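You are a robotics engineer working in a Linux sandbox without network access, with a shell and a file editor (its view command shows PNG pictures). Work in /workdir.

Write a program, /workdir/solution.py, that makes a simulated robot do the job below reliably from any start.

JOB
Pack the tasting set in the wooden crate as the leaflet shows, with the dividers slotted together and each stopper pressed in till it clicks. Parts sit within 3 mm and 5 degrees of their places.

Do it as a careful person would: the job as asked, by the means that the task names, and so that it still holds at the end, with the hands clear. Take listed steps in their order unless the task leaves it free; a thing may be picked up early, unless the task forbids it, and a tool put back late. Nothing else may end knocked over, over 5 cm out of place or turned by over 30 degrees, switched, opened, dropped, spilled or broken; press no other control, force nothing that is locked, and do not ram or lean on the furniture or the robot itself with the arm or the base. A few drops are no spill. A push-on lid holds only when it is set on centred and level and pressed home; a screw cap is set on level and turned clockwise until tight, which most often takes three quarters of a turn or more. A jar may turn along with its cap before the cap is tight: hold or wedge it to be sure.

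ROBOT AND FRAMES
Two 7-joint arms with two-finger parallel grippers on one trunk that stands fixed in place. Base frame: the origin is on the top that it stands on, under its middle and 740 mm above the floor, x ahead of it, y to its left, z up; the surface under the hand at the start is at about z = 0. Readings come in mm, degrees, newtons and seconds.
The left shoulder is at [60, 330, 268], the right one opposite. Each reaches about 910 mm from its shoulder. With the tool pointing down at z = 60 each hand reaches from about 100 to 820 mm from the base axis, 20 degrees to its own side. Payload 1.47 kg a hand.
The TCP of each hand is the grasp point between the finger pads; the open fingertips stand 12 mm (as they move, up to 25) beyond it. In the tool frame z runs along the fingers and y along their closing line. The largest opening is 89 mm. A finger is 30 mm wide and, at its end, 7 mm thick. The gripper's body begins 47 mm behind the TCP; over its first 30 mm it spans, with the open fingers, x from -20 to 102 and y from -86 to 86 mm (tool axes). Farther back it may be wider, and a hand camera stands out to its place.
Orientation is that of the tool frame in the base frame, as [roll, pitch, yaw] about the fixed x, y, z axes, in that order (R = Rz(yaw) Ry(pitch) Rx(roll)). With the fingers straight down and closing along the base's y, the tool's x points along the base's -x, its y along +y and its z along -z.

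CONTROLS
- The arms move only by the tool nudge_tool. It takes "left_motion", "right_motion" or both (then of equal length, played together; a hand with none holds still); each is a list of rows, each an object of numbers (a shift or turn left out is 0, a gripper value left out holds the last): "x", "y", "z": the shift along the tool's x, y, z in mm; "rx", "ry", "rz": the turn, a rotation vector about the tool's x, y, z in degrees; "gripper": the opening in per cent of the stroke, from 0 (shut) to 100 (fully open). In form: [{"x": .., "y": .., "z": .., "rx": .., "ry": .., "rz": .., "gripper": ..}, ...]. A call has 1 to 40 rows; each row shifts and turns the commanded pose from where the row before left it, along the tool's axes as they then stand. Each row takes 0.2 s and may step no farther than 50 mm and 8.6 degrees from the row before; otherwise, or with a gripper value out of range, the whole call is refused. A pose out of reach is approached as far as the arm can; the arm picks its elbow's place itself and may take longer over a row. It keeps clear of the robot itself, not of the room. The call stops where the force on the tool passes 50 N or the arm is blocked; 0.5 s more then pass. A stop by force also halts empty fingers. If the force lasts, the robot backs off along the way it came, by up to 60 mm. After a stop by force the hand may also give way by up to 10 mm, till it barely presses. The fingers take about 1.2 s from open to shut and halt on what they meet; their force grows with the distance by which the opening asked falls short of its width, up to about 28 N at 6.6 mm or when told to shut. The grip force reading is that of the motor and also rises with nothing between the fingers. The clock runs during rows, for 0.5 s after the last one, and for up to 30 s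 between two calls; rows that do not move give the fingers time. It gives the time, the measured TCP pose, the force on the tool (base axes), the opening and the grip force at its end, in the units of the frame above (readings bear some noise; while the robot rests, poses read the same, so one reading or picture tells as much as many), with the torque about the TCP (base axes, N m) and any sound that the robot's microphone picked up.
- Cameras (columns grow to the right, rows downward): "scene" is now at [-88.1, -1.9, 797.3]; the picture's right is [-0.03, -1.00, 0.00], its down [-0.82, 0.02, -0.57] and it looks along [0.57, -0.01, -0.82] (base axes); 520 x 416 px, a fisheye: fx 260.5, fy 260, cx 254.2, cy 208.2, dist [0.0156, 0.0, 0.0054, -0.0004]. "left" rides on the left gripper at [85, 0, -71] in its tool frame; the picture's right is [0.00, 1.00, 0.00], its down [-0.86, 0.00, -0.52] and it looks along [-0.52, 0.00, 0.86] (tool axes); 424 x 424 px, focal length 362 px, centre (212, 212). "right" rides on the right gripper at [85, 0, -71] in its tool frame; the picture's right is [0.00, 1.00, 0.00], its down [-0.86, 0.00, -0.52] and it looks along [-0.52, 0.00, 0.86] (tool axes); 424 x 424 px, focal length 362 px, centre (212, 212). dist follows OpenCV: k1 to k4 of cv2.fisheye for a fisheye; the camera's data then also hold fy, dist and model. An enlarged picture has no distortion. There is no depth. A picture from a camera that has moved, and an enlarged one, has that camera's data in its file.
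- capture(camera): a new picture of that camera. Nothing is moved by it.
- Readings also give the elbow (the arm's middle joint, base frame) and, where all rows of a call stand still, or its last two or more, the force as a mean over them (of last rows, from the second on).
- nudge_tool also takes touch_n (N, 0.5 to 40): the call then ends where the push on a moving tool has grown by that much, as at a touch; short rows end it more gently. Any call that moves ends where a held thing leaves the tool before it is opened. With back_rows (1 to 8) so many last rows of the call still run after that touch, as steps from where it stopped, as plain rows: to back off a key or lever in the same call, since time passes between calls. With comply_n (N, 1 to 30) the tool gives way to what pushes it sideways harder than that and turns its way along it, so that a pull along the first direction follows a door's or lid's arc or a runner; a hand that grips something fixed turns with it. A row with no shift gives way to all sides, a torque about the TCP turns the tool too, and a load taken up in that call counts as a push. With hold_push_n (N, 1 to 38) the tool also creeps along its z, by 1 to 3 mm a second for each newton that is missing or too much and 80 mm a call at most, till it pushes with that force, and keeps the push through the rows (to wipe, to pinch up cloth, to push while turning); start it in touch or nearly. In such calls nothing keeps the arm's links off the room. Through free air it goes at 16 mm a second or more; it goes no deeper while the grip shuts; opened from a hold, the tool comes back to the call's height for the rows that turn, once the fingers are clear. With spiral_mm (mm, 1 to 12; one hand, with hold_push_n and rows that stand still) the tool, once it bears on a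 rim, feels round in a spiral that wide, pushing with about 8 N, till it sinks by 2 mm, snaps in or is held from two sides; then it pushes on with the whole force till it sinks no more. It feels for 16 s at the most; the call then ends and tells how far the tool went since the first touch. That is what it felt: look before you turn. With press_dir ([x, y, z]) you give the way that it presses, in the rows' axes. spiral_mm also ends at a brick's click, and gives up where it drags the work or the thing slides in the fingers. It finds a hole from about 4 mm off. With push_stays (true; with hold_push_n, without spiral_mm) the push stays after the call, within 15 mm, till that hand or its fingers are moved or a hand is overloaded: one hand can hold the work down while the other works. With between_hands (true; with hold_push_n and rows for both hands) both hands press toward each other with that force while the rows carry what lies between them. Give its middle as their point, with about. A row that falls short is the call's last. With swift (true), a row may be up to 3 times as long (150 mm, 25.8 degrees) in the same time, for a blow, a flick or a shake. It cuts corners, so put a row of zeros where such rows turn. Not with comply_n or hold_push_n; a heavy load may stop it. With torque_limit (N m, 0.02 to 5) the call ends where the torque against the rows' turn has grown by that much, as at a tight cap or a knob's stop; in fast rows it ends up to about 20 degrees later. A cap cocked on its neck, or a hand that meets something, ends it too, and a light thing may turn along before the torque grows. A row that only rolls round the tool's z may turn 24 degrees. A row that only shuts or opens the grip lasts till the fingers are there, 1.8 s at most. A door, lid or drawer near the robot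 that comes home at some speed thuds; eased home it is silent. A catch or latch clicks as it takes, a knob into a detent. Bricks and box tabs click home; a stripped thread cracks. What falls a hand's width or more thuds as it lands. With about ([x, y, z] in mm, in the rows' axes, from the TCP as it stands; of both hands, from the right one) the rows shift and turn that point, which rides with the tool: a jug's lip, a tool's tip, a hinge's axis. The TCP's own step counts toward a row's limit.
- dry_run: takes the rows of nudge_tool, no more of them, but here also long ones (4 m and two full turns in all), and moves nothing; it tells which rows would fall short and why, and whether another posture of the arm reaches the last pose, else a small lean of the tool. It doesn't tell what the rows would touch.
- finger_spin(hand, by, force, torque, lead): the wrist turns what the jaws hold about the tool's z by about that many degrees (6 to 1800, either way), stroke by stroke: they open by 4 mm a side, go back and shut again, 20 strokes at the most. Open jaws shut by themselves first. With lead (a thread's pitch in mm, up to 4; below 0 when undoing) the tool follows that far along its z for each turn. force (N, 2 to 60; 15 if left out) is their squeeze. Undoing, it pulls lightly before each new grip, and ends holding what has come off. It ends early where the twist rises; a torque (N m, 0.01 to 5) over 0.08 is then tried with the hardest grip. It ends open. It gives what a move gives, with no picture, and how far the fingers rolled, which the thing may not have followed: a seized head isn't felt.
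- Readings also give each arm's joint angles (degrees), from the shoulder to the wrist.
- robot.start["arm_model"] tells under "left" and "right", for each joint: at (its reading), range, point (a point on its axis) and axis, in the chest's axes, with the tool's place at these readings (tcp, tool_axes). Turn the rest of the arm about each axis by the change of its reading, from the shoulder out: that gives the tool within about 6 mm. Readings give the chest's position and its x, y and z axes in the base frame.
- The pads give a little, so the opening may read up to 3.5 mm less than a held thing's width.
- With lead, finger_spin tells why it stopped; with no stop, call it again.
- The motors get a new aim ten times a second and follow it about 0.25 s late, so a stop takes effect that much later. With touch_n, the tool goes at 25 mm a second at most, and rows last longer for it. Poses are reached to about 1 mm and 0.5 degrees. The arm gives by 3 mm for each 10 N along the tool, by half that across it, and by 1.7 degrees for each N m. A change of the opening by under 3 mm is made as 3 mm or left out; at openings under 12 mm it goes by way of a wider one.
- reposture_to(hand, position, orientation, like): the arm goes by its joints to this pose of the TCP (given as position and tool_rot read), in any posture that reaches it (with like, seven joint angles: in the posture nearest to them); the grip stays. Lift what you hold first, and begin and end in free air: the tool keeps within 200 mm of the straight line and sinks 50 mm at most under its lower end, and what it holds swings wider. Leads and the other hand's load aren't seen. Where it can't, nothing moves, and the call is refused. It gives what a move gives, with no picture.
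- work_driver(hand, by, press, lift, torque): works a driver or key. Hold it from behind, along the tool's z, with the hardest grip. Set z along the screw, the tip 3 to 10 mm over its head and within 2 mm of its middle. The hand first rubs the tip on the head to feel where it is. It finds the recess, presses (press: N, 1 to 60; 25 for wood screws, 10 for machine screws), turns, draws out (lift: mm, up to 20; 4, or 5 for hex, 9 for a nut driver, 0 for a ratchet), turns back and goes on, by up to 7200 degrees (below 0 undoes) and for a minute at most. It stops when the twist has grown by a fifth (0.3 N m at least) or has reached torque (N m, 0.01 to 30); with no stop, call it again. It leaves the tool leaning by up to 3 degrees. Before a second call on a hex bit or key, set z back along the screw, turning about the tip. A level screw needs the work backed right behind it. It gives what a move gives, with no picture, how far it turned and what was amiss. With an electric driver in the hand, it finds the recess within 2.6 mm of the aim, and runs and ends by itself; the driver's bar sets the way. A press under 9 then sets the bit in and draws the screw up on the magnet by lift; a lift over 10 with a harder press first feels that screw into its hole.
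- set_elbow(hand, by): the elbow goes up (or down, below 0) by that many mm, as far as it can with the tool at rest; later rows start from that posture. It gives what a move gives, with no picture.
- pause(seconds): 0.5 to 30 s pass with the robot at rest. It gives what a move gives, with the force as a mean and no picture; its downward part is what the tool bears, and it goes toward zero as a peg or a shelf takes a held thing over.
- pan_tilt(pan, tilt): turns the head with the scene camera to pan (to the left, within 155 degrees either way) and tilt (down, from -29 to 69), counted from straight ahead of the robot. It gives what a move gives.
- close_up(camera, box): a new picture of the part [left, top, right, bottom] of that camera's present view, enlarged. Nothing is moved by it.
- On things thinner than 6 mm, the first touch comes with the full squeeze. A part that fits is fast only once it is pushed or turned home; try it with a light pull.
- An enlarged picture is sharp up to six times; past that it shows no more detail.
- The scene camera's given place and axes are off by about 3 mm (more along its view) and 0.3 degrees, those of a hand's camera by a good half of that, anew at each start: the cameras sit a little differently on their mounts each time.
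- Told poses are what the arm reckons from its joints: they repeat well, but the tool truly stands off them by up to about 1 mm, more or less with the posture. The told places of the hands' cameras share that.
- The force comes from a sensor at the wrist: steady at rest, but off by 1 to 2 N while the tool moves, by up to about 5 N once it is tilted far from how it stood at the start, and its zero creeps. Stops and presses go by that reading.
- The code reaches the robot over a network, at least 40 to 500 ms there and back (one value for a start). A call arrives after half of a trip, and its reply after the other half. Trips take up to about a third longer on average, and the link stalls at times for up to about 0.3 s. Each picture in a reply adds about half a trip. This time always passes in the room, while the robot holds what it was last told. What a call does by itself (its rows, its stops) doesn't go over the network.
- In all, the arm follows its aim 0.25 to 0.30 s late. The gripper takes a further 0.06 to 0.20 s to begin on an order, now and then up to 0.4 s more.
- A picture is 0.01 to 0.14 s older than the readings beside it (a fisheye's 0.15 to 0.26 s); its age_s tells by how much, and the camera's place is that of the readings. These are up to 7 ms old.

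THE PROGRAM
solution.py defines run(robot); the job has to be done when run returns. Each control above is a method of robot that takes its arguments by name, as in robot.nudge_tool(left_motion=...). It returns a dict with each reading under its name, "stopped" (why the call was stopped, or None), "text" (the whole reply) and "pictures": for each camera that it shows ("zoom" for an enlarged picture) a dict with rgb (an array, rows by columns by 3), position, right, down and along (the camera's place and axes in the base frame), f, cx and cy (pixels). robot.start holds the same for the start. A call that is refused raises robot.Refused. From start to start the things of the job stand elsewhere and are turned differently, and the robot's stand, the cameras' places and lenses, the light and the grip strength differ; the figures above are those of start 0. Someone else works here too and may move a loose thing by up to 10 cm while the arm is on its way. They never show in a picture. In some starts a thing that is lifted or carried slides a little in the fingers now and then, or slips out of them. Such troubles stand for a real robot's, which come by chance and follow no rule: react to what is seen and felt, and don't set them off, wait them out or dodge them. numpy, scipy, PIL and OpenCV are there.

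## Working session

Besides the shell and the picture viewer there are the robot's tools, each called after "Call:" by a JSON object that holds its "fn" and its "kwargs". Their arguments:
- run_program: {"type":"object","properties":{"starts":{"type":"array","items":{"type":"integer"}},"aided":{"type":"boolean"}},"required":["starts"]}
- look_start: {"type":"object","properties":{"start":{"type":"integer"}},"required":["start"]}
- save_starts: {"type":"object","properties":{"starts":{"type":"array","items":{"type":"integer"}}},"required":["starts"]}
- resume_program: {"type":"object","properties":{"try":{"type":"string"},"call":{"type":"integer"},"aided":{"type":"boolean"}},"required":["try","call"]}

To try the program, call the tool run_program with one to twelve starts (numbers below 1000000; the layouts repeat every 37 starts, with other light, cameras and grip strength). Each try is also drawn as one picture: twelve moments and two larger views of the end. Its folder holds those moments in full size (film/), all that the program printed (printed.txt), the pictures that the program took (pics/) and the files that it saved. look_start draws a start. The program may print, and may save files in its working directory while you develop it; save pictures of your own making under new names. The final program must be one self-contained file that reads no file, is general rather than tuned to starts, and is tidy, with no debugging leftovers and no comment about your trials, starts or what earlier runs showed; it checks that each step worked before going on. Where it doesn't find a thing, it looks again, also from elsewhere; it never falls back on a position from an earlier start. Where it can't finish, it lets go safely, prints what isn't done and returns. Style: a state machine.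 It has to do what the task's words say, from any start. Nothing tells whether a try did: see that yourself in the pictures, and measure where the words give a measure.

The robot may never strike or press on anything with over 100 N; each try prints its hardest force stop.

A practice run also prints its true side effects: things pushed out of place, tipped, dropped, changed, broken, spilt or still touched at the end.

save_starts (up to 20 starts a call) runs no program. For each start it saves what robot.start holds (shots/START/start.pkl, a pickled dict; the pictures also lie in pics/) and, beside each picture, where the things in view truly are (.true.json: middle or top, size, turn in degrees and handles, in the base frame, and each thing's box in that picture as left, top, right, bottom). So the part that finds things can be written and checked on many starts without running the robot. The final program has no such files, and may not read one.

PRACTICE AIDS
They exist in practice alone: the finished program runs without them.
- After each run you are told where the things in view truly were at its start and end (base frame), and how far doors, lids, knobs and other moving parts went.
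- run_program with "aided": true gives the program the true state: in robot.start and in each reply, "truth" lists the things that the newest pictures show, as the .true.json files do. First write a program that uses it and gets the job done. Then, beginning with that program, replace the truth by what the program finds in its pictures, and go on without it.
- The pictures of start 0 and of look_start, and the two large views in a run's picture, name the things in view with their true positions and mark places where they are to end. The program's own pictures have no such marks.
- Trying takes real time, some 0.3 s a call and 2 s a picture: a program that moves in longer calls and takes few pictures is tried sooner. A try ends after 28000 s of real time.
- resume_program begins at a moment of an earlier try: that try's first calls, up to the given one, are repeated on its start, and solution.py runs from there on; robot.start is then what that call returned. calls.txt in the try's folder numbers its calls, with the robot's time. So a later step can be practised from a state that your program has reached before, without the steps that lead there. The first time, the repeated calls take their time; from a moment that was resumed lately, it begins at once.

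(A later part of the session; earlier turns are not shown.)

```bash
cd /workdir && cp -r src tmp/src_e28 && sed -n 1,520p src/j_job.py
```

```text
# ---------------------------------------------------------------- the job

def camera_pose(x, y, z, yaw, dip):
    """The tool pose with the hand's camera at this place, looking that way (in degrees)."""
    R = tool_down(rad(yaw), rad(dip) - CAMERA_DIP)
    return Pose(np.array([x, y, z]) - R @ CAMERA_AT, R)


PARKED = {"left": Pose(np.array([-130.0, 750, 330]), tool_down(rad(30))),
          "right": Pose(np.array([150.0, -760, 350]), tool_down(rad(-150)))}
HEAD_POSES = [(-3, 62), (-15, 55), (12, 68)]
TOURS = [[camera_pose(*row) for row in rows] for rows in (
    [(220, -600, 430, 90, 65), (620, -330, 430, 180, 68), (540, -20, 430, 180, 72), (330, 130, 430, 180, 68),
     (330, -130, 430, 180, 68), (400, -420, 430, 180, 72)],
    [(480, -560, 430, 120, 66), (330, -330, 430, -10, 64), (330, -20, 430, -20, 62), (260, 230, 430, -90, 62),
     (200, -120, 430, -110, 64)])]
SWING_HEIGHT = 290.0    # the arm changes its posture no lower than this
BERTH = 30.0            # is given to the other arm, as a moving hand cuts corners
CRATE_FIT = 0.25        # the score of a crate that is really there
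CENTRED = 2.0           # a solid farther than this from its place is set in again
SEARCH = 1.6 * np.array([0 * X, 0 * X, X, -X, Y, -Y])    # how the aim is varied when a thing doesn't go in
MOST_TROUBLES, MOST_TRIES, MOST_STATES = 25, 24, 1200


class Job:
    """The state machine. Each state is a method that gives the next one."""

    def __init__(self, robot):
        self.robot, self.world, self.arms = robot, World(), Arms(robot)
        self.eyes, self.planner = Eyes(robot, self.arms), Planner(self.world, self.arms)
        self.hand = None        # the one at work; the other is parked
        self.plan = None
        self.place = None       # where in the crate the plan leads, if it does
        self.grasp = None       # how a thing is held, if one is
        self.waiting = None     # and how the other hand holds it, during a hand-over
        self.strays = []        # dividers, where they were lost or found fallen
        self.exit = None        # the pose to back off to, while the fingers are among things
        self.views = []         # of the whole table, from the last survey
        self.tries = Counter()
        self.troubles = 0
        self.reviewed = self.crate_doubted = False

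    def run(self):
        state = self.begin
        for _ in range(MOST_STATES):
            try:
                state = state()
            except (Trouble, self.robot.Refused) as trouble:
                print(f"Trouble in state {state.__name__}: {trouble}")
                self.troubles += 1
                state = self.recover if self.troubles < MOST_TROUBLES else None
            if state is None:
                break
        self.finish()

    # ------------------------------------------------------------ moving

    def load(self, gap=0.0):
        """The balls of the hand at work, at least that far open, and of what it holds."""
        held = [balls(self.grasp.thing.skin()[::2], 1.0)] if self.grasp else []
        return np.vstack([hand_balls(max(self.arms.gap(self.hand), gap)), *held])

    def try_travel(self, pose, q=None, gap=None, floor=None):
        """Go to a pose, over all that is on the table; tells whether there was a way."""
        hand, arms = self.hand, self.arms
        load = self.load(gap or 0)
        if q is None:
            q = posture(hand, pose.p, pose.R)[0]
        if is_flipped(q) != is_flipped(arms.joints(hand)) and not self.flip_wrist(q, gap):
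            return False
        for attempt in range(2):
            path = self.planner.route(hand, pose, q, load, floor or self.world.skyline()) or self.planner.route(hand, pose, q, load, RIM + 8)
            hindrance = arms.hindrance(hand, path) if path else "no route"
            if not hindrance:
                arms.move(hand, path, 35.0 if self.grasp else 45.0, gap=gap)
                arms.raise_elbow(hand, q)
                arms.reach(hand, pose)
                arms.rest()
                return True
            if attempt or is_flipped(q) or "no clear posture" in hindrance:
                return False
            high = arms.tool(hand).at_height(max(arms.tool(hand).p[2], SWING_HEIGHT))
            if not arms.hindrance(hand, [high]):
                arms.move(hand, [high])
            if arms.tool(hand).p[2] > 0.5 * SWING_HEIGHT:
                arms.reposture(hand, posture(hand, high.p, high.R)[0])

    def flip_wrist(self, q, gap):
        """Flip the wrist, or flip it back, as that posture has it: high up, and well away from the shoulder."""
        hand = self.hand
        near = Pose(*forward(hand, q if is_flipped(q) else self.arms.joints(hand))[:2])
        x, y, _ = near.p - shoulder(hand)
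        outward = heading(np.clip(math.atan2(y, x), -rad(45), rad(45)))
        for twist, (reach, rise) in product((180, 120, 240), ((300, 0), (360, 50))):
            high = Pose(shoulder(hand) + reach * outward, tool_down(near.yaw + rad(twist))).at_height(SWING_HEIGHT + rise)
            (first, short), (second, also_short) = (posture(hand, high.p, high.R, is_flipped(q) == after) for after in (False, True))
            if max(short, also_short) < 1 and is_flipped(second) == is_flipped(q) != is_flipped(first):
                if self.try_travel(high, first, gap) and self.arms.reposture(hand, second):
                    return True
        return False

    def work_free(self):
        """Leave a pose from which no route leads on: as far up as it goes, if need be aslant and with the tool turned."""
        hand, tool = self.hand, self.arms.tool(self.hand)
        outward, load = unit((tool.p - shoulder(hand)) * [1, 1, 0]), self.load()
        for rise, aside, twist in product((140, 70, 20), (0, 90, -90, 180), (0, 30, -30)):
            shift = min(rise, SWING_HEIGHT + 50 - tool.p[2]) * Z + 70 * about_z(rad(aside)) @ outward
            goal = Pose(tool.p + shift, about_z(rad(twist)) @ tool.R)
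            room = [self.world.clearance(*carried(load, pose.p, pose.R)) for pose in map(tool.towards, [goal] * 8, np.linspace(0, 1, 8))]
            if min(room) > min(room[0], 8) - 1 and not self.arms.hindrance(hand, [goal]):
                self.arms.move(hand, [goal], 18.0)
                return

    def travel(self, pose, q=None, gap=None, floor=None):
        if not self.try_travel(pose, q, gap, floor):
            raise Trouble("no way leads there")

    def park(self, floor=None):
        q = posture(self.hand, PARKED[self.hand].p, PARKED[self.hand].R)[0]
        way = PARKED[self.hand], q, None if self.grasp else STROKE, floor
        if not self.try_travel(*way):
            self.work_free()
            self.travel(*way)
        if np.abs(self.arms.joints(self.hand) - q).max() > rad(20):
            self.arms.reposture(self.hand, q)

    def use(self, hand):
        if self.hand not in (None, hand):
            self.park()
        self.hand = hand

    def approach(self, station, gap=None):
        """Go to a station's backed-off pose; tells whether the arm got there and can go on in."""
        if (self.try_travel(station.above, station.q, gap)
                and not self.arms.hindrance(self.hand, [station.pose, station.pose.shifted(-8 * Z)])):
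            return True
        self.planner.failed[self.hand] += [station.pose] * 2
        return False

    def is_at(self, pose):
        tool = self.arms.tool(self.hand)
        return dist(tool.p, pose.p) < 14 and tool.angle_to(pose) < rad(18)

    def go_in(self, station, pose, touch=5.0):
        """Go from a station's backed-off pose to a pose on its way; tells whether something was felt before."""
        hand, arms = self.hand, self.arms
        arms.reach(hand, station.above)
        self.exit = station.above
        return arms.move(hand, [pose], 10.0, touch) or arms.reach(hand, pose, touch)

    def feel_along(self, way, length, touch):
        """Go that way till something is felt, and ease off; gives how far the tool went."""
        hand, arms = self.hand, self.arms
        start, unloaded = arms.tool(hand), arms.force(hand)
        if arms.move(hand, [start.shifted(length * way)], 2.0, touch):
            arms.rest()
        gone, push = (arms.tool(hand).p - start.p) @ way, (unloaded - arms.force(hand)) @ way
        if push > 2:
            arms.shift(hand, [(1 - push) / GIVE * way])
        return gone

    def sink_to(self, z, touch):
        """Feel straight down; gives how far above the height z the tool was stopped."""
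        height = self.arms.tool(self.hand).p[2] - z
        return height - self.feel_along(-Z, height + 7, touch)

    def lower(self, station, sink, touch=4.0):
        """Go down till something is felt, about sink below a station; gives how far above that it was."""
        z = station.pose.p[2] - sink
        if self.go_in(station, station.pose.shifted(7 * Z), touch):
            return self.arms.tool(self.hand).p[2] - z
        return self.sink_to(z, touch)

    def back_off(self):
        if self.exit is not None:
            self.arms.move(self.hand, [self.exit], 18.0)
            self.arms.reach(self.hand, self.exit)
            self.arms.rest()
            self.exit = None

    def let_go(self):
        grasp, self.grasp = self.grasp, None
        self.arms.grip(self.hand, max(grasp.opening - 2, 0))
        self.back_off()

    def change_hands(self):
        """Go on with the other hand, while this one stays where it is."""
        hand, arms = self.hand, self.arms
        load = [balls(self.grasp.thing.moved(arms.tool(hand)).skin())] if self.grasp else []
        self.world.other_arm = np.vstack([limb_balls(hand, arms.joints(hand), arms.gap(hand)), *load]) + [0, 0, 0, BERTH]
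        self.hand, self.grasp, self.waiting = OTHER[hand], self.waiting, self.grasp

    # ------------------------------------------------------------ looking

    def shots_from(self, poses):
        shots = [self.eyes.shoot(self.hand) for pose in poses if self.try_travel(pose, gap=STROKE)]
        if not shots:
            raise Trouble("the camera can't be brought there")
        return shots

    def views_around(self, point, half, count):
        """Close views of a point from different sides, one after the other."""
        tried, taken = [], []
        while len(taken) < count and (pose := self.planner.viewpoint(self.hand, point, tried, taken)):
            tried.append(pose)
            if self.try_travel(pose, gap=STROKE):
                taken.append(pose)
                yield self.eyes.look(self.hand, point, half)

    def close_views(self, solid):
        return list(self.views_around(solid.p, 4 * solid.shape.half, 3))

    def identify(self, views, sure, region=TABLE):
        """Find the solids that are still to be packed, beyond those that are sure."""
        world = self.world
        for view in views:
            view.hide(world.leaflet.out([x * X + up * LEAFLET_UP for x in (-200, 200) for up in (15, LEAFLET_LENGTH)]))
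        finder = Finder(views, world.ground, region)
        for solid in world.contents() + sure:
            finder.explain(solid)
        world.loose = list(sure)
        for colour in (*reversed(COLOURS), "brown"):
            while shapes := [shape for shape, tint in world.unseen() if tint == colour]:
                solid = finder.next(shapes, colour)
                if solid is None:
                    break
                finder.explain(solid)
                world.loose.append(solid)

    def find_near(self, solid):
        """Find a solid that was left lying, and may have rolled."""
        count = len(self.world.loose)
        self.identify(self.close_views(solid), self.world.loose, (solid.p[:2] - 100, solid.p[:2] + 100))
        if len(self.world.loose) == count:
            raise Trouble(f"the {solid} has rolled away")

    def check_free(self, view, point, but=None):
        """Make sure that no unknown glass or bottle stands near a point."""
        finder = Finder([view], self.world.ground, (point[:2] - 90, point[:2] + 90))
        for solid in self.world.loose + self.world.contents() + [but] * (but is not None):
            finder.explain(solid, 6.0)
        for colour in COLOURS:
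            stranger = finder.next([GLASS, BOTTLE], colour)
            if stranger and stranger.fit > GOOD_FIT and showing(view, stranger)[0] > 0.6:
                raise Trouble(f"a {stranger} has been put near by")

    def find_again(self, thing):
        """Fit a thing anew, from the hand that is about to take it."""
        view = self.eyes.look(self.hand)
        if isinstance(thing, Divider) and thing.fallen:
            views = self.world.hide_known_edges([view, self.eyes.look("scene", thing.middle, 170)], thing)
            seen, value = fit_fallen(views, thing, 2 * np.eye(3)[:2], rad(1) * Z[None])
            if value < FALLEN_FIT:
                raise Trouble(f"the fallen {thing} isn't seen where it was")
            return seen
        if isinstance(thing, Divider):
            (near, value), (far, far_value) = (fit_divider([one], thing) for one in (view, self.eyes.look("scene", thing.p, 170)))
            if max(value, far_value) < DIVIDER_FIT:
                raise Trouble(f"the {thing} isn't seen where it was")
            along = np.median(near.pose.into([thing.p, near.p, far.p])[:, 0])
            return replace(near, pose=near.pose.shifted(along * near.pose.R[:, 0])) if value > DIVIDER_FIT else thing
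        views = [self.eyes.look(self.hand, thing.p, 40)] if thing.shape is STOPPER else [view]
        seen, value = track(views, thing, self.world.ground)
        if value < SEEN_FIT:
            seen, value = track([self.eyes.look("scene", thing.p, 110)], thing, self.world.ground)
            if value < SEEN_FIT or dist(seen.p, thing.p) > 3:
                self.planner.failed[self.hand].append(self.plan.pick.pose)
                raise Trouble(f"the {thing} isn't seen where it was")
            seen = thing
        self.check_free(view, thing.p, seen)
        return seen

    def sight_grasp(self, view):
        """See whether the held solid has slid down between the pads or turned there; one view hardly tells its distance."""
        tool, thing = self.arms.tool(self.hand), self.grasp.thing
        if abs(self.arms.gap(self.hand) - self.grasp.width) > min(5, 0.6 * self.grasp.width):
            raise Trouble(f"the {thing} is no longer held as it was")
        if isinstance(thing, Solid):
            solid, (x, y, z) = thing.moved(tool), tool.R.T
            views = [self.eyes.look(self.hand, solid.p, 28)] if solid.shape is STOPPER else [view]
            pads = tool.out((tip_reach(self.grasp.width) - 8) * Z)
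            best, top = solid, fit_solid(views, solid, 0.6 * tool.R.T, rad(1) * y)[1]
            for shift, swing, lead in ((5 * unit(y[2] * y - Z), [], 0.1), ([2 * x, 2 * z], rad(10) * y, 0.15)):
                seen, value = fit_solid(views, solid, shift, swing, (4.0, 2.0, 0.7), pivot=pads)
                if dist(seen.along(-seen.shape.half), solid.along(-solid.shape.half)) < 3:
                    top = max(top, value)
                elif value > max(top + lead, SEEN_FIT):
                    best, top = seen, value
            self.grasp = replace(self.grasp, thing=best.moved(tool.inverse()))

    def crate_views(self, views):
        """The views, without what lies over the crate."""
        things = self.world.contents() + ([self.grasp.thing.moved(self.arms.tool(self.hand))] if self.grasp else [])
        views = [copy(view) for view in views]
        for view in views:
            view.free = view.free.copy()
            for thing in things:
                skin = thing.skin()
                view.hide(skin[skin[:, 2] > RIM - 5])
        return views

    def sight_crate(self, view):
        """Fit the crate anew; tells whether it is where it was. If it seems not to be, the arm makes way for a clear look."""
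        world, edges = self.world, grid_edges(self.world.seated)
        near, scene = self.crate_views([view, self.eyes.look("scene", world.crate.p, 250)])
        clearest = scene if scene.sees(world.crate.out(edges[:, :3])).mean() > 0.15 else near
        crate, value = fit_crate([clearest], world.crate, edges=edges)
        if value < CRATE_FIT or dist(crate.p, world.crate.p) > 4:
            if self.crate_doubted:      # a clear look has only just confirmed it
                self.crate_doubted = False
                return True
            self.park(RIM + 2 * BOTTLE.half)
            crate, value = find_crate([self.eyes.look("scene", world.crate.p, 300)])
            if value < CRATE_FIT:
                raise Trouble("the crate can't be seen")
            self.crate_doubted, world.crate = dist(crate.p, world.crate.p) < 3, crate
            return False
        if clearest is scene and near.sees(crate.out(edges[:, :3])).mean() > 0.2:
            trust = 0.25 if self.grasp and isinstance(self.grasp.thing, Divider) else 1.0      # it hides much
            crate = crate.towards(fit_crate([near], crate, (3, 1.5, 0.8), edges)[0], trust)
        self.crate_doubted, world.crate = False, crate
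        return True

    def sight_packed(self, views, place):
        """The solid in a place of the crate, in the crate's frame, if it shows. A stopper tells where its bottle is."""
        world = self.world
        solid = world.packed.get(place, place).moved(world.crate)
        shown = stopper_on(solid, place in world.pressed) if place in world.corked else solid
        seen, value = fit_solid(views, shown, 3 * np.eye(3)[:2], [], (0.8, 0.7), RIM, samples=250)
        if value > SEEN_FIT and dist(world.crate.into(seen.p)[:2], place.p[:2]) < 9:
            return replace(solid, p=solid.p + seen.p - shown.p).moved(world.crate.inverse())
        return None

    def measure(self, view, place):
        if self.grasp:
            view.hide(self.grasp.thing.moved(self.arms.tool(self.hand)).skin())
        self.world.packed[place] = self.sight_packed([view], place) or self.world.packed[place]

    def inspect(self, place):
        """Measure a solid in the crate from the hand that stands over it."""
        view, self.reviewed = self.eyes.look(self.hand), False
        self.sight_crate(view)
        self.measure(view, place)

    def is_centred(self, place):
        return dist(self.world.packed[place].p, place.p) < CENTRED or self.tries["centre", place] > 3

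    # ------------------------------------------------------------ states: taking stock

    def begin(self):
        for hand in SIDE:
            self.hand = hand
            self.park(275.0)
        self.hand = None
        return self.survey

    def survey(self):
        """Find the crate and what stands around it with the scene camera."""
        world, eyes = self.world, self.eyes
        self.use(None)
        for pan, tilt in HEAD_POSES:
            eyes.turn_head(pan, tilt)
            scene = eyes.calibrate([eyes.shoot("scene", np.array([320.0, y, 0]), 350) for y in (230, -240)])
            (world.crate, crate_fit), (world.mat, mat_fit) = find_crate(scene), find_mat(scene)
            if crate_fit > CRATE_FIT and mat_fit > 0.1:
                break
        else:
            raise Trouble("the crate can't be found")
        world.leaflet = find_leaflet(scene, world.mat)[0]
        self.use("right")
        views = eyes.calibrate(self.shots_from(TOURS[0]))
        world.mat = fit_mat(views, world.mat)[0]
        world.crate = fit_crate(self.crate_views(views), world.crate, (5, 2.5, 0.8), grid_edges(world.seated))[0]
        if eyes.correction is None:
            eyes.correction = register(scene, world.crate, world.mat)
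            for view in scene:
                view.pose = eyes.correction @ view.pose
        self.views = views + scene
        world.leaflet, world.stand = find_leaflet(self.views, world.mat)[0], find_stand(self.views, world.mat)[0]
        cloth = find_cloth(self.views)
        world.cloth = cKDTree(cloth) if len(cloth) else None
        return self.take_stock

    def take_stock(self):
        """Find the bottles, stoppers and glasses; look closer at doubtful ones, and from elsewhere for missing ones."""
        world, views, inspected = self.world, self.views, []
        for place in world.places_for(Solid(STOPPER, "brown", Z, Z)):      # a stopper may have slipped into a bottle
            stopper, value = fit_solid(views, stopper_on(world.packed[place].moved(world.crate)), np.eye(3)[:2], [])
            if value > GOOD_FIT and self.tries["press", place] < 2:
                world.corked.add(place)
        known = [solid for solid in world.loose if solid.fit > GOOD_FIT]
        fits = [track(views, solid, world.ground) for solid in known]
        sure = [seen for solid, (seen, value) in zip(known, fits) if value > GOOD_FIT and dist(seen.p, solid.p) < 2]
        self.identify(views, sure)
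        for place in BOTTLE_PLACES + GLASS_PLACES:      # and another thing into its cell
            if place not in world.packed and (place.shape, place.colour) in world.unseen() and not world.free_seats():
                seen = self.sight_packed(views, place)
                if seen and all(dist(solid.p, world.crate.out(seen.p)) > 20 for solid in world.loose):
                    world.packed[place] = seen
        if world.unseen():
            views += [self.eyes.develop(shot) for shot in self.shots_from(TOURS[1])]
            self.identify(views, sure)
        for _ in range(2):
            doubtful = [solid for solid in world.loose if solid not in sure and (solid.shape is STOPPER or solid.fit < GOOD_FIT)
                        and all(dist(solid.p, other.p) > 20 for other in inspected)]
            if doubtful:
                for solid in sorted(doubtful, key=lambda solid: solid.p[1]):
                    views += self.close_views(solid)
                inspected += doubtful
                self.identify(views, [solid for solid in world.loose if solid not in doubtful])
        for solid in list(world.loose):
            for place in world.places_for(solid):
                if solid.tilt < rad(10) and dist(world.crate.into(solid.p), place.p) < 10:
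                    world.loose.remove(solid)
                    world.packed[place] = replace(place, p=np.append(world.crate.into(solid.p)[:2], place.p[2]))
        self.reviewed = False
        return self.find_rack if world.free_seats() else self.choose

    def find_rack(self):
        """Find the dividers in the rack. One that is missing there may have slipped into its seat."""
        world = self.world
        self.use("left")
        x, y, _ = world.mat.out(RACK_AT)
        views = [self.eyes.look("scene", np.array([x, y, 30]), 220)]
        views += self.eyes.calibrate(self.shots_from([camera_pose(x, y - 125, 275, 90, 62), camera_pose(x - 110, y, 300, 10, 66)]))
        world.rack = find_rails(views, world.mat)
        world.dividers = find_dividers(views, world.rack, [seat.length for seat in world.free_seats()])
        if not world.missing_lengths():
            return self.choose
        self.park()
        view = self.eyes.look("scene", world.crate.p, 220)
        for seat in world.free_seats():
            if shows_seated(view, seat.moved(world.crate)) and self.tries["tamp", seat] < 3:
                self.place = seat
                return self.tamp_divider
        return self.find_fallen

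    def find_fallen(self):
        """Look for a divider that has left the rack: where one was last lost or seen, and from the rack to the crate."""
        world, length, searched, fits = self.world, self.world.missing_lengths()[0], [], []
        for pose in [stray.pose for stray in self.strays[:-4:-1]] + [world.rack.towards(world.crate, part) for part in (0, 0.5, 1)]:
            point = np.append(pose.p[:2], 30)
            if all(dist(point, other) > 60 for other in searched) and all(value < 2 * FALLEN_FIT for _, value in fits):
                views = world.hide_known_edges([self.eyes.look("scene", point, 220), *self.views_around(point, 190, 3)])
                fits.append(search_fallen(views, Divider(length, pose), world.support_distance, self.troubles))
                searched.append(point)
        divider, value = max(fits, key=lambda fit: fit[1])
        if value < max(FALLEN_FIT, (1.75 - 0.25 * self.tries["search"]) * FALLEN_FIT):     # a doubtful one only after more looks
            self.tries["search"] += 1
            raise Trouble("a divider can't be found")
        world.dividers.append(divider)
        if value > 2 * FALLEN_FIT:
            self.strays.append(divider)
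        return self.choose

    # ------------------------------------------------------------ states: choosing

    def goal(self, place, thing):
        """Where the held thing is brought for a place, and how far it then still goes down."""
        crate = self.world.crate
        if isinstance(thing, Divider):
            return replace(place, pose=crate @ place.pose.shifted(48 * Z)), 48.0
        sink = 10.0 if thing.shape is STOPPER else 1.0
        bottle = place if self.tries["seat", place] % 3 == 1 else self.world.packed.get(place)
        goal = (stopper_on(bottle) if thing.shape is STOPPER else place).moved(crate)
        return replace(goal, p=goal.p + sink * Z), sink

    def choose(self):
        """Plan the leaflet's next step."""
        world = self.world
        if seats := world.free_seats():
            options = [(divider, seat) for divider in world.dividers for seat in seats if divider.length == seat.length == seats[0].length]
            options.sort(key=lambda option: (not option[0].fallen,
                                             sum(dist(option[0].p, other.p) < 1.3 * RACK_PITCH for other in world.dividers),
                                             *(dist(p, shoulder("left")) for p in (option[0].p, world.crate.out(option[1].p)))))
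            return self.plan_for(options)
        for place in world.packed:
            if place in world.corked - world.pressed and self.tries["press", place] < 8:
                self.place = place
                return self.press_stopper
            if not self.is_centred(place):
                self.place = place
                return self.centre
        for shape in (BOTTLE, STOPPER, GLASS):
            options = [(solid, places[0]) for solid in world.loose if solid.shape is shape for places in [world.places_for(solid)]
                       if places and self.tries["take", places[0], shape] < MOST_TRIES]
            if options:
                options.sort(key=lambda option: (option[0].tilt > rad(10), dist(option[0].p, world.crate.p)))
                return self.plan_for(options)
        return None if self.reviewed else self.review

    def plan_for(self, options):
        """Take the first of these things that can be brought to its place, or nearer to it; else clear the way to one."""
        for thing, place in options:
            goal = self.goal(place, thing)[0]
            plan = self.planner.best_plan(thing, [(0, [goal])] + self.planner.resting_goals(thing))
            if plan is None and isinstance(thing, Divider) and thing.fallen:
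                plan = self.planner.rescue_plan(thing, goal)
            if plan:
                self.plan, self.place = plan, place if plan.put.target is goal else None
                self.tries["take", place, getattr(thing, "shape", None)] += 1
                return self.take
        for thing, place in options:
            if self.tries["drag", place] < 3:
                self.plan, self.place = self.planner.shift_plan(thing, self.goal(place, thing)[0]), None
                if self.plan:
                    self.tries["drag", place] += 1
                    return self.take
        for thing, place in options:
            for other in sorted(self.world.loose, key=lambda other: dist(other.p, thing.p))[1:4]:
                plan = dist(other.p, thing.p) < 170 and self.planner.best_plan(other, self.planner.resting_goals(other, thing))
                if plan and self.tries["clear", thing] < 3:
                    self.plan, self.place = plan, None
                    self.tries["clear", thing] += 1
                    return self.take
        for thing, place in options:
            self.tries["take", place, getattr(thing, "shape", None)] += MOST_TRIES // 3
        self.planner.failed = {hand: [] for hand in SIDE}
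```

```bash
cd /workdir && sed -n 520,862p src/j_job.py
```

```text
        self.planner.failed = {hand: [] for hand in SIDE}
        raise Trouble("nothing of this step can be reached")

    # ------------------------------------------------------------ states: moving a thing

    def take(self):
        plan, arms, world = self.plan, self.arms, self.world
        self.use(plan.hand)
        if not self.approach(plan.pick, plan.grasp.opening):
            return self.choose
        things = world.dividers if isinstance(plan.pick.target, Divider) else world.loose
        index = things.index(plan.pick.target)
        things[index] = thing = self.find_again(plan.pick.target)
        pick = plan.pick = self.planner.station(self.hand, [thing], plan.grasp, thing, 0.0, slanted=True)
        if pick is None:
            return self.choose
        if not self.is_at(pick.above):
            return self.take
        del things[index]
        if plan.grasp.width == 0:
            return self.push
        self.seize(pick, plan.grasp)
        if isinstance(thing, Divider):
            self.exit = pick.pose.shifted(BACK_OFF * Z)
        if plan.dragged:
            return self.drag
        self.back_off()
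        self.sight_grasp(self.eyes.look(self.hand))
        return self.hand_over if plan.handed else self.carry

    def seize(self, pick, grasp):
        """Go in and shut the fingers. For the edges of a divider, the fingertips go on down to what it lies on."""
        arms, thing = self.arms, pick.target
        if self.go_in(pick, pick.pose, 2.5 if grasp.edgewise else 5.0):
            arms.shift(self.hand, [6 * unit(pick.way)])
            if dist(arms.tool(self.hand).p, pick.pose.p) > 4:
                self.planner.failed[self.hand].append(pick.pose)
                raise Trouble(f"the fingers met something on their way to the {thing}")
        if grasp.edgewise:
            self.feel_along(pick.pose.R[:, 2], 6.0, 2.5)
        arms.grip(self.hand, 0)
        gap = arms.gap(self.hand)
        if gap < 1 or abs(gap - grasp.width + 0.7) > (6.0 if grasp.edgewise or self.waiting else 2.5):
            arms.grip(self.hand, grasp.opening)
            self.planner.failed[self.hand].append(pick.pose)
            raise Trouble(f"the fingers didn't get hold of the {thing}")
        aside = (arms.tool(self.hand).into(thing.p) - grasp.thing.p) * [1, 0, 1]
        self.grasp = replace(grasp, thing=grasp.thing.moved(Pose(aside, np.eye(3))), width=grasp.width if self.waiting else gap)

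    def hand_over(self):
        """Hold a divider out, and have the other hand take it by its top."""
        arms, eyes, giver = self.arms, self.eyes, self.hand
        meeting = self.planner.meeting(giver, is_flipped(arms.joints(giver)), self.grasp)
        if meeting is None:
            raise Trouble("the hands can't meet")
        give, take = meeting
        self.travel(give.pose, give.q)
        self.sight_grasp(None)
        divider, grasp = self.grasp.thing.moved(arms.tool(giver)), divider_grasp(self.grasp.thing.length)
        self.change_hands()
        if not self.approach(take, grasp.opening):
            raise Trouble("the hands can't meet")
        views = [eyes.look(giver), eyes.look(self.hand), eyes.look("scene", divider.middle, 170)]
        seen, value = fit_fallen(views, divider, 2 * np.eye(3), arms.tool(giver).R.T * [[rad(2)], [rad(3)], [rad(1)]])
        if value < FALLEN_FIT / 3:
            raise Trouble(f"the {divider} isn't seen in the hand")
        pose = seen.pose @ take.target.pose.inverse() @ take.pose
        self.seize(replace(take, target=seen, pose=pose), grasp)
        self.plan = Plan(self.hand, grasp, self.plan.put, self.plan.put)
        self.change_hands()
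        self.exit = give.above
        self.let_go()
        self.change_hands()
        return self.withdraw

    def withdraw(self):
        """End a hand-over: one hand leaves after the other, till only the one that holds the divider is at work."""
        self.back_off()
        self.park()
        self.change_hands()
        if self.waiting:
            return self.withdraw
        self.world.other_arm = None
        return self.recover if self.plan.handed or not self.grasp else self.carry

    def put_station(self):
        goal = self.goal(self.place, self.grasp.thing)[0] if self.place else self.plan.put.target
        station = self.planner.station(self.hand, [goal], self.grasp, None, 0.0)
        if station is None:
            raise Trouble(f"the {self.grasp.thing} can't be put there as it is held")
        aside = about_z(station.pose.yaw) @ SEARCH[self.tries["seat", self.place] % len(SEARCH)]
        return replace(station, pose=station.pose.shifted(aside))

    def carry(self):
        """Bring the held thing over its goal, and make sure of both."""
        thing = self.grasp.thing
        put = self.put_station()
        if not self.approach(put):
            return self.carry
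        view = self.eyes.look(self.hand)
        self.sight_grasp(view)
        if self.place is None:
            self.check_free(view, put.target.p, self.grasp.thing.moved(self.arms.tool(self.hand)))
        elif not self.sight_crate(view):
            return self.carry
        elif self.place in self.world.packed:
            self.measure(view, self.place)
        self.plan.put = self.put_station()
        if not self.is_at(self.plan.put.above):
            return self.carry
        if self.place is None:
            return self.set_down
        return self.seat_divider if isinstance(thing, Divider) else self.seat_stopper if thing.shape is STOPPER else self.seat_solid

    def seat(self, tolerance, touch, eases=0):
        """Lower the held thing into its place and let go. Where it catches, press a little and give way to the side."""
        hand, arms, put = self.hand, self.arms, self.plan.put
        sink, unloaded = self.goal(self.place, self.grasp.thing)[1], arms.force(hand)
        height = self.lower(put, sink, touch)
        for _ in range(eases):
            if height > tolerance:
                arms.shift(hand, [-4 * Z])
                arms.shift(hand, [((arms.force(hand) - unloaded) / [2.5, 2.5, GIVE]).clip([-2, -2, 0], [2, 2, 4])])
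                height = self.sink_to(put.pose.p[2] - sink, touch)
        if height < tolerance:
            self.let_go()
            return True
        self.back_off()
        if height > DIVIDER_HEIGHT + 10:
            raise Trouble(f"something is in the way of the {self.grasp.thing}")
        self.tries["seat", self.place] += 1
        if self.tries["seat", self.place] % len(SEARCH) == 0:
            raise Trouble(f"the {self.grasp.thing} doesn't go in")
        return False

    def seat_divider(self):
        return self.tamp_divider if self.seat(12, 5.0, 4) else self.carry

    def seat_solid(self):
        if not self.seat(12, 3.0):
            return self.carry
        self.world.packed[self.place] = self.place
        self.tries["seat", self.place] = 0
        self.inspect(self.place)
        return self.choose

    def seat_stopper(self):
        if not self.seat(6, 3.0):
            return self.carry
        self.world.corked.add(self.place)
        return self.choose

    def set_down(self):
        """Leave the held thing on the table, to take it anew."""
        world, put = self.world, self.plan.put
        thing = put.target
        if isinstance(thing, Divider):
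            self.lower(put, 0.0)
            self.let_go()
            return self.survey
        drop = thing.lowest - world.ground(thing.p[None])[0]
        early = self.lower(put, drop) > drop + (6 if thing.tilt < rad(10) or thing.shape is STOPPER else 3.5)
        self.tries["land"] = self.tries["land"] + 1 if early else 0
        if self.tries["land"] % 2:
            self.planner.failed[self.hand].append(put.pose)
            raise Trouble(f"the {thing} lands on something")
        self.let_go()
        if early:       # at a second spot too: it has turned in the fingers
            return self.survey
        thing = replace(thing, p=thing.p - drop * Z)
        if thing.tilt < rad(10):
            world.loose.append(thing)
        else:
            self.find_near(thing)
        return self.choose

    def drag(self):
        """Draw a held solid along the table, bearing a little of its weight."""
        self.sweep(2.0)
        solid = self.grasp.thing.moved(self.arms.tool(self.hand))
        self.let_go()
        self.find_near(solid)
        return self.choose

    def push(self):
        """Push a fallen divider along with shut fingers."""
        pick = self.plan.pick
        self.planner.failed[self.hand].append(pick.pose)
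        if self.go_in(pick, pick.pose, 2.5):
            self.arms.shift(self.hand, [2 * Z])
        self.sweep(0.0)
        self.strays.append(self.plan.grasp.thing.moved(self.arms.tool(self.hand)))
        self.back_off()
        return self.find_rack

    def sweep(self, lift):
        """Move the tool along the table as far as the plan says, or till something is felt."""
        arms, plan = self.arms, self.plan
        start = arms.tool(self.hand).shifted(lift * Z)
        path = [start, start.shifted((plan.put.pose.p - plan.pick.pose.p) * [1, 1, 0])]
        if not arms.hindrance(self.hand, path):
            arms.move(self.hand, path, 8.0, 8.0)
        self.exit = arms.tool(self.hand).shifted(BACK_OFF * plan.pick.way)

    def centre(self):
        """Lift a solid that stands off the middle of its cell just clear of the floor, and shift it."""
        world, arms, place = self.world, self.arms, self.place
        self.tries["centre", place] += 1
        plan = self.plan = self.planner.best_plan(world.packed[place].moved(world.crate), [(0, [place.moved(world.crate)])])
        if plan is None:
            return self.choose
        self.use(plan.hand)
        if not self.approach(plan.pick, plan.grasp.opening):
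            return self.choose
        self.inspect(place)
        solid = world.packed[place].moved(world.crate)
        plan.pick = self.planner.station(self.hand, [solid], plan.grasp, solid, 0.0)
        if self.is_centred(place) or plan.pick is None or not self.is_at(plan.pick.above):
            return self.choose
        self.seize(plan.pick, plan.grasp)
        tool = arms.tool(self.hand)
        goal = tool.shifted(world.crate.out(place.p) - tool.out(self.grasp.thing.p)).at_height(tool.p[2])
        arms.move(self.hand, [tool.shifted(4 * Z)], 4.0)
        arms.reach(self.hand, goal.shifted(4 * Z), 4.0)
        self.sink_to(goal.p[2], 3.0)
        self.exit = goal.shifted(BACK_OFF * Z)
        self.let_go()
        self.inspect(place)
        return self.choose

    # ------------------------------------------------------------ states: pressing

    def feel_top(self, top, touch):
        """Come down on a point with shut fingers; gives how far above it they were stopped."""
        station = self.planner.press_station(self.hand, top)
        if station is None:
            raise Trouble("the fingers can't be brought there")
        if not self.is_at(station.above):
            self.travel(station.above, station.q)
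        self.arms.grip(self.hand, 0)
        return self.lower(station, 0.0, touch)

    def tamp_divider(self):
        """Press a divider home, and feel that its top is level with the rim."""
        world = self.world
        self.tries["tamp", self.place] += 1
        top = world.crate.out(self.place.pose.out(DIVIDER_HEIGHT * Z))
        height = self.feel_top(top, 9.0)
        self.back_off()
        if abs(height) > 2.5:
            raise Trouble(f"the {self.place} isn't in its seat")
        world.seated.append(self.place)
        return self.find_rack if world.missing_lengths() or any(other.fallen for other in world.dividers) else self.choose

    def press_stopper(self):
        """Press in small steps till it clicks, while keeping the fingers from dragging the bottle."""
        world, arms = self.world, self.arms
        self.tries["press", self.place] += 1
        self.use(self.hand or "right")
        stopper = stopper_on(world.packed[self.place].moved(world.crate))
        station = self.planner.press_station(self.hand, stopper.along(STOPPER.half))
        self.travel(station.above, station.q, 40.0)
        self.inspect(self.place)
        stopper, unloaded = stopper_on(world.packed[self.place].moved(world.crate)), arms.force(self.hand)
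        if self.feel_top(stopper.along(STOPPER.half), 3.0) < -4:
            world.corked.remove(self.place)
            raise Trouble("the stopper isn't on its bottle")
        shifts, clicked = [], False
        while not clicked and (push := arms.force(self.hand) - unloaded)[2] < 36 and len(shifts) < 16:
            shifts.append((push / 3).clip(-1, 1) * [1, 1, 0] - 2.5 * Z)
            arms.shift(self.hand, shifts[-1:])
            clicked = "snap" in arms.readings["text"] or "click" in arms.readings["text"]
        arms.shift(self.hand, [-shift for shift in reversed(shifts)])
        self.back_off()
        if clicked:
            world.pressed.add(self.place)
        self.arms.grip(self.hand, 40.0)
        self.inspect(self.place)
        return self.choose

    # ------------------------------------------------------------ states: ending and recovering

    def review(self):
        """Look the crate over from several sides."""
        world = self.world
        self.use("right")
        views = []
        for view in self.views_around(world.crate.p + CRATE_HEIGHT * Z, 160, 3):
            self.sight_crate(view)
            view.pose = world.crate.inverse() @ view.pose
            views.append(view)
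        for view in views:
            view.pose = world.crate @ view.pose
        for place in list(world.packed):
            seen = self.sight_packed(views, place)
            if seen is None and place not in world.corked:
                del world.packed[place]
            elif seen and dist(seen.p, place.p) > CENTRED + 1:
                world.packed[place] = seen
        self.reviewed = True
        self.tries["review"] += 1
        return self.survey if world.unseen() and self.tries["review"] < 3 else self.choose

    def recover(self):
        """Get the fingers out, put down what they still hold, and look at everything anew."""
        arms = self.arms
        arms.rest()
        if self.grasp and isinstance(self.grasp.thing, Divider):
            self.strays.append(self.grasp.thing.moved(arms.tool(self.hand)))
        if self.grasp and arms.gap(self.hand) < 0.5 * self.grasp.width:
            self.grasp = None
        if self.world.other_arm is not None:
            return self.withdraw
        self.back_off()
        if self.grasp is None:
            return self.survey
        self.place = None
        self.plan.put = self.planner.refuge(self.hand, self.grasp, self.plan.pick)
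        self.travel(self.plan.put.above, self.plan.put.q)
        return self.set_down

    def finish(self):
        world = self.world
        try:
            while world.other_arm is not None:
                self.withdraw()
            if self.grasp:
                self.travel(self.plan.pick.above, self.plan.pick.q)
                self.lower(self.plan.pick, 0.0)
                self.let_go()
            self.back_off()
            self.use(None)
        except (Trouble, self.robot.Refused) as trouble:
            print(f"The hand could not be cleared: {trouble}")
        undone = ([f"{seat} not seated" for seat in DIVIDER_SEATS if seat not in world.seated]
                  + [f"{place} not packed" for place in BOTTLE_PLACES + GLASS_PLACES if place not in world.packed]
                  + [f"{place} not centred" for place, solid in world.packed.items() if dist(solid.p, place.p) > 3]
                  + [f"stopper of the {place} not clicked in" for place in BOTTLE_PLACES if place not in world.pressed])
        print("Not done: " + ", ".join(undone) if undone else "The tasting set is packed.")


def run(robot):
    Job(robot).run()
```

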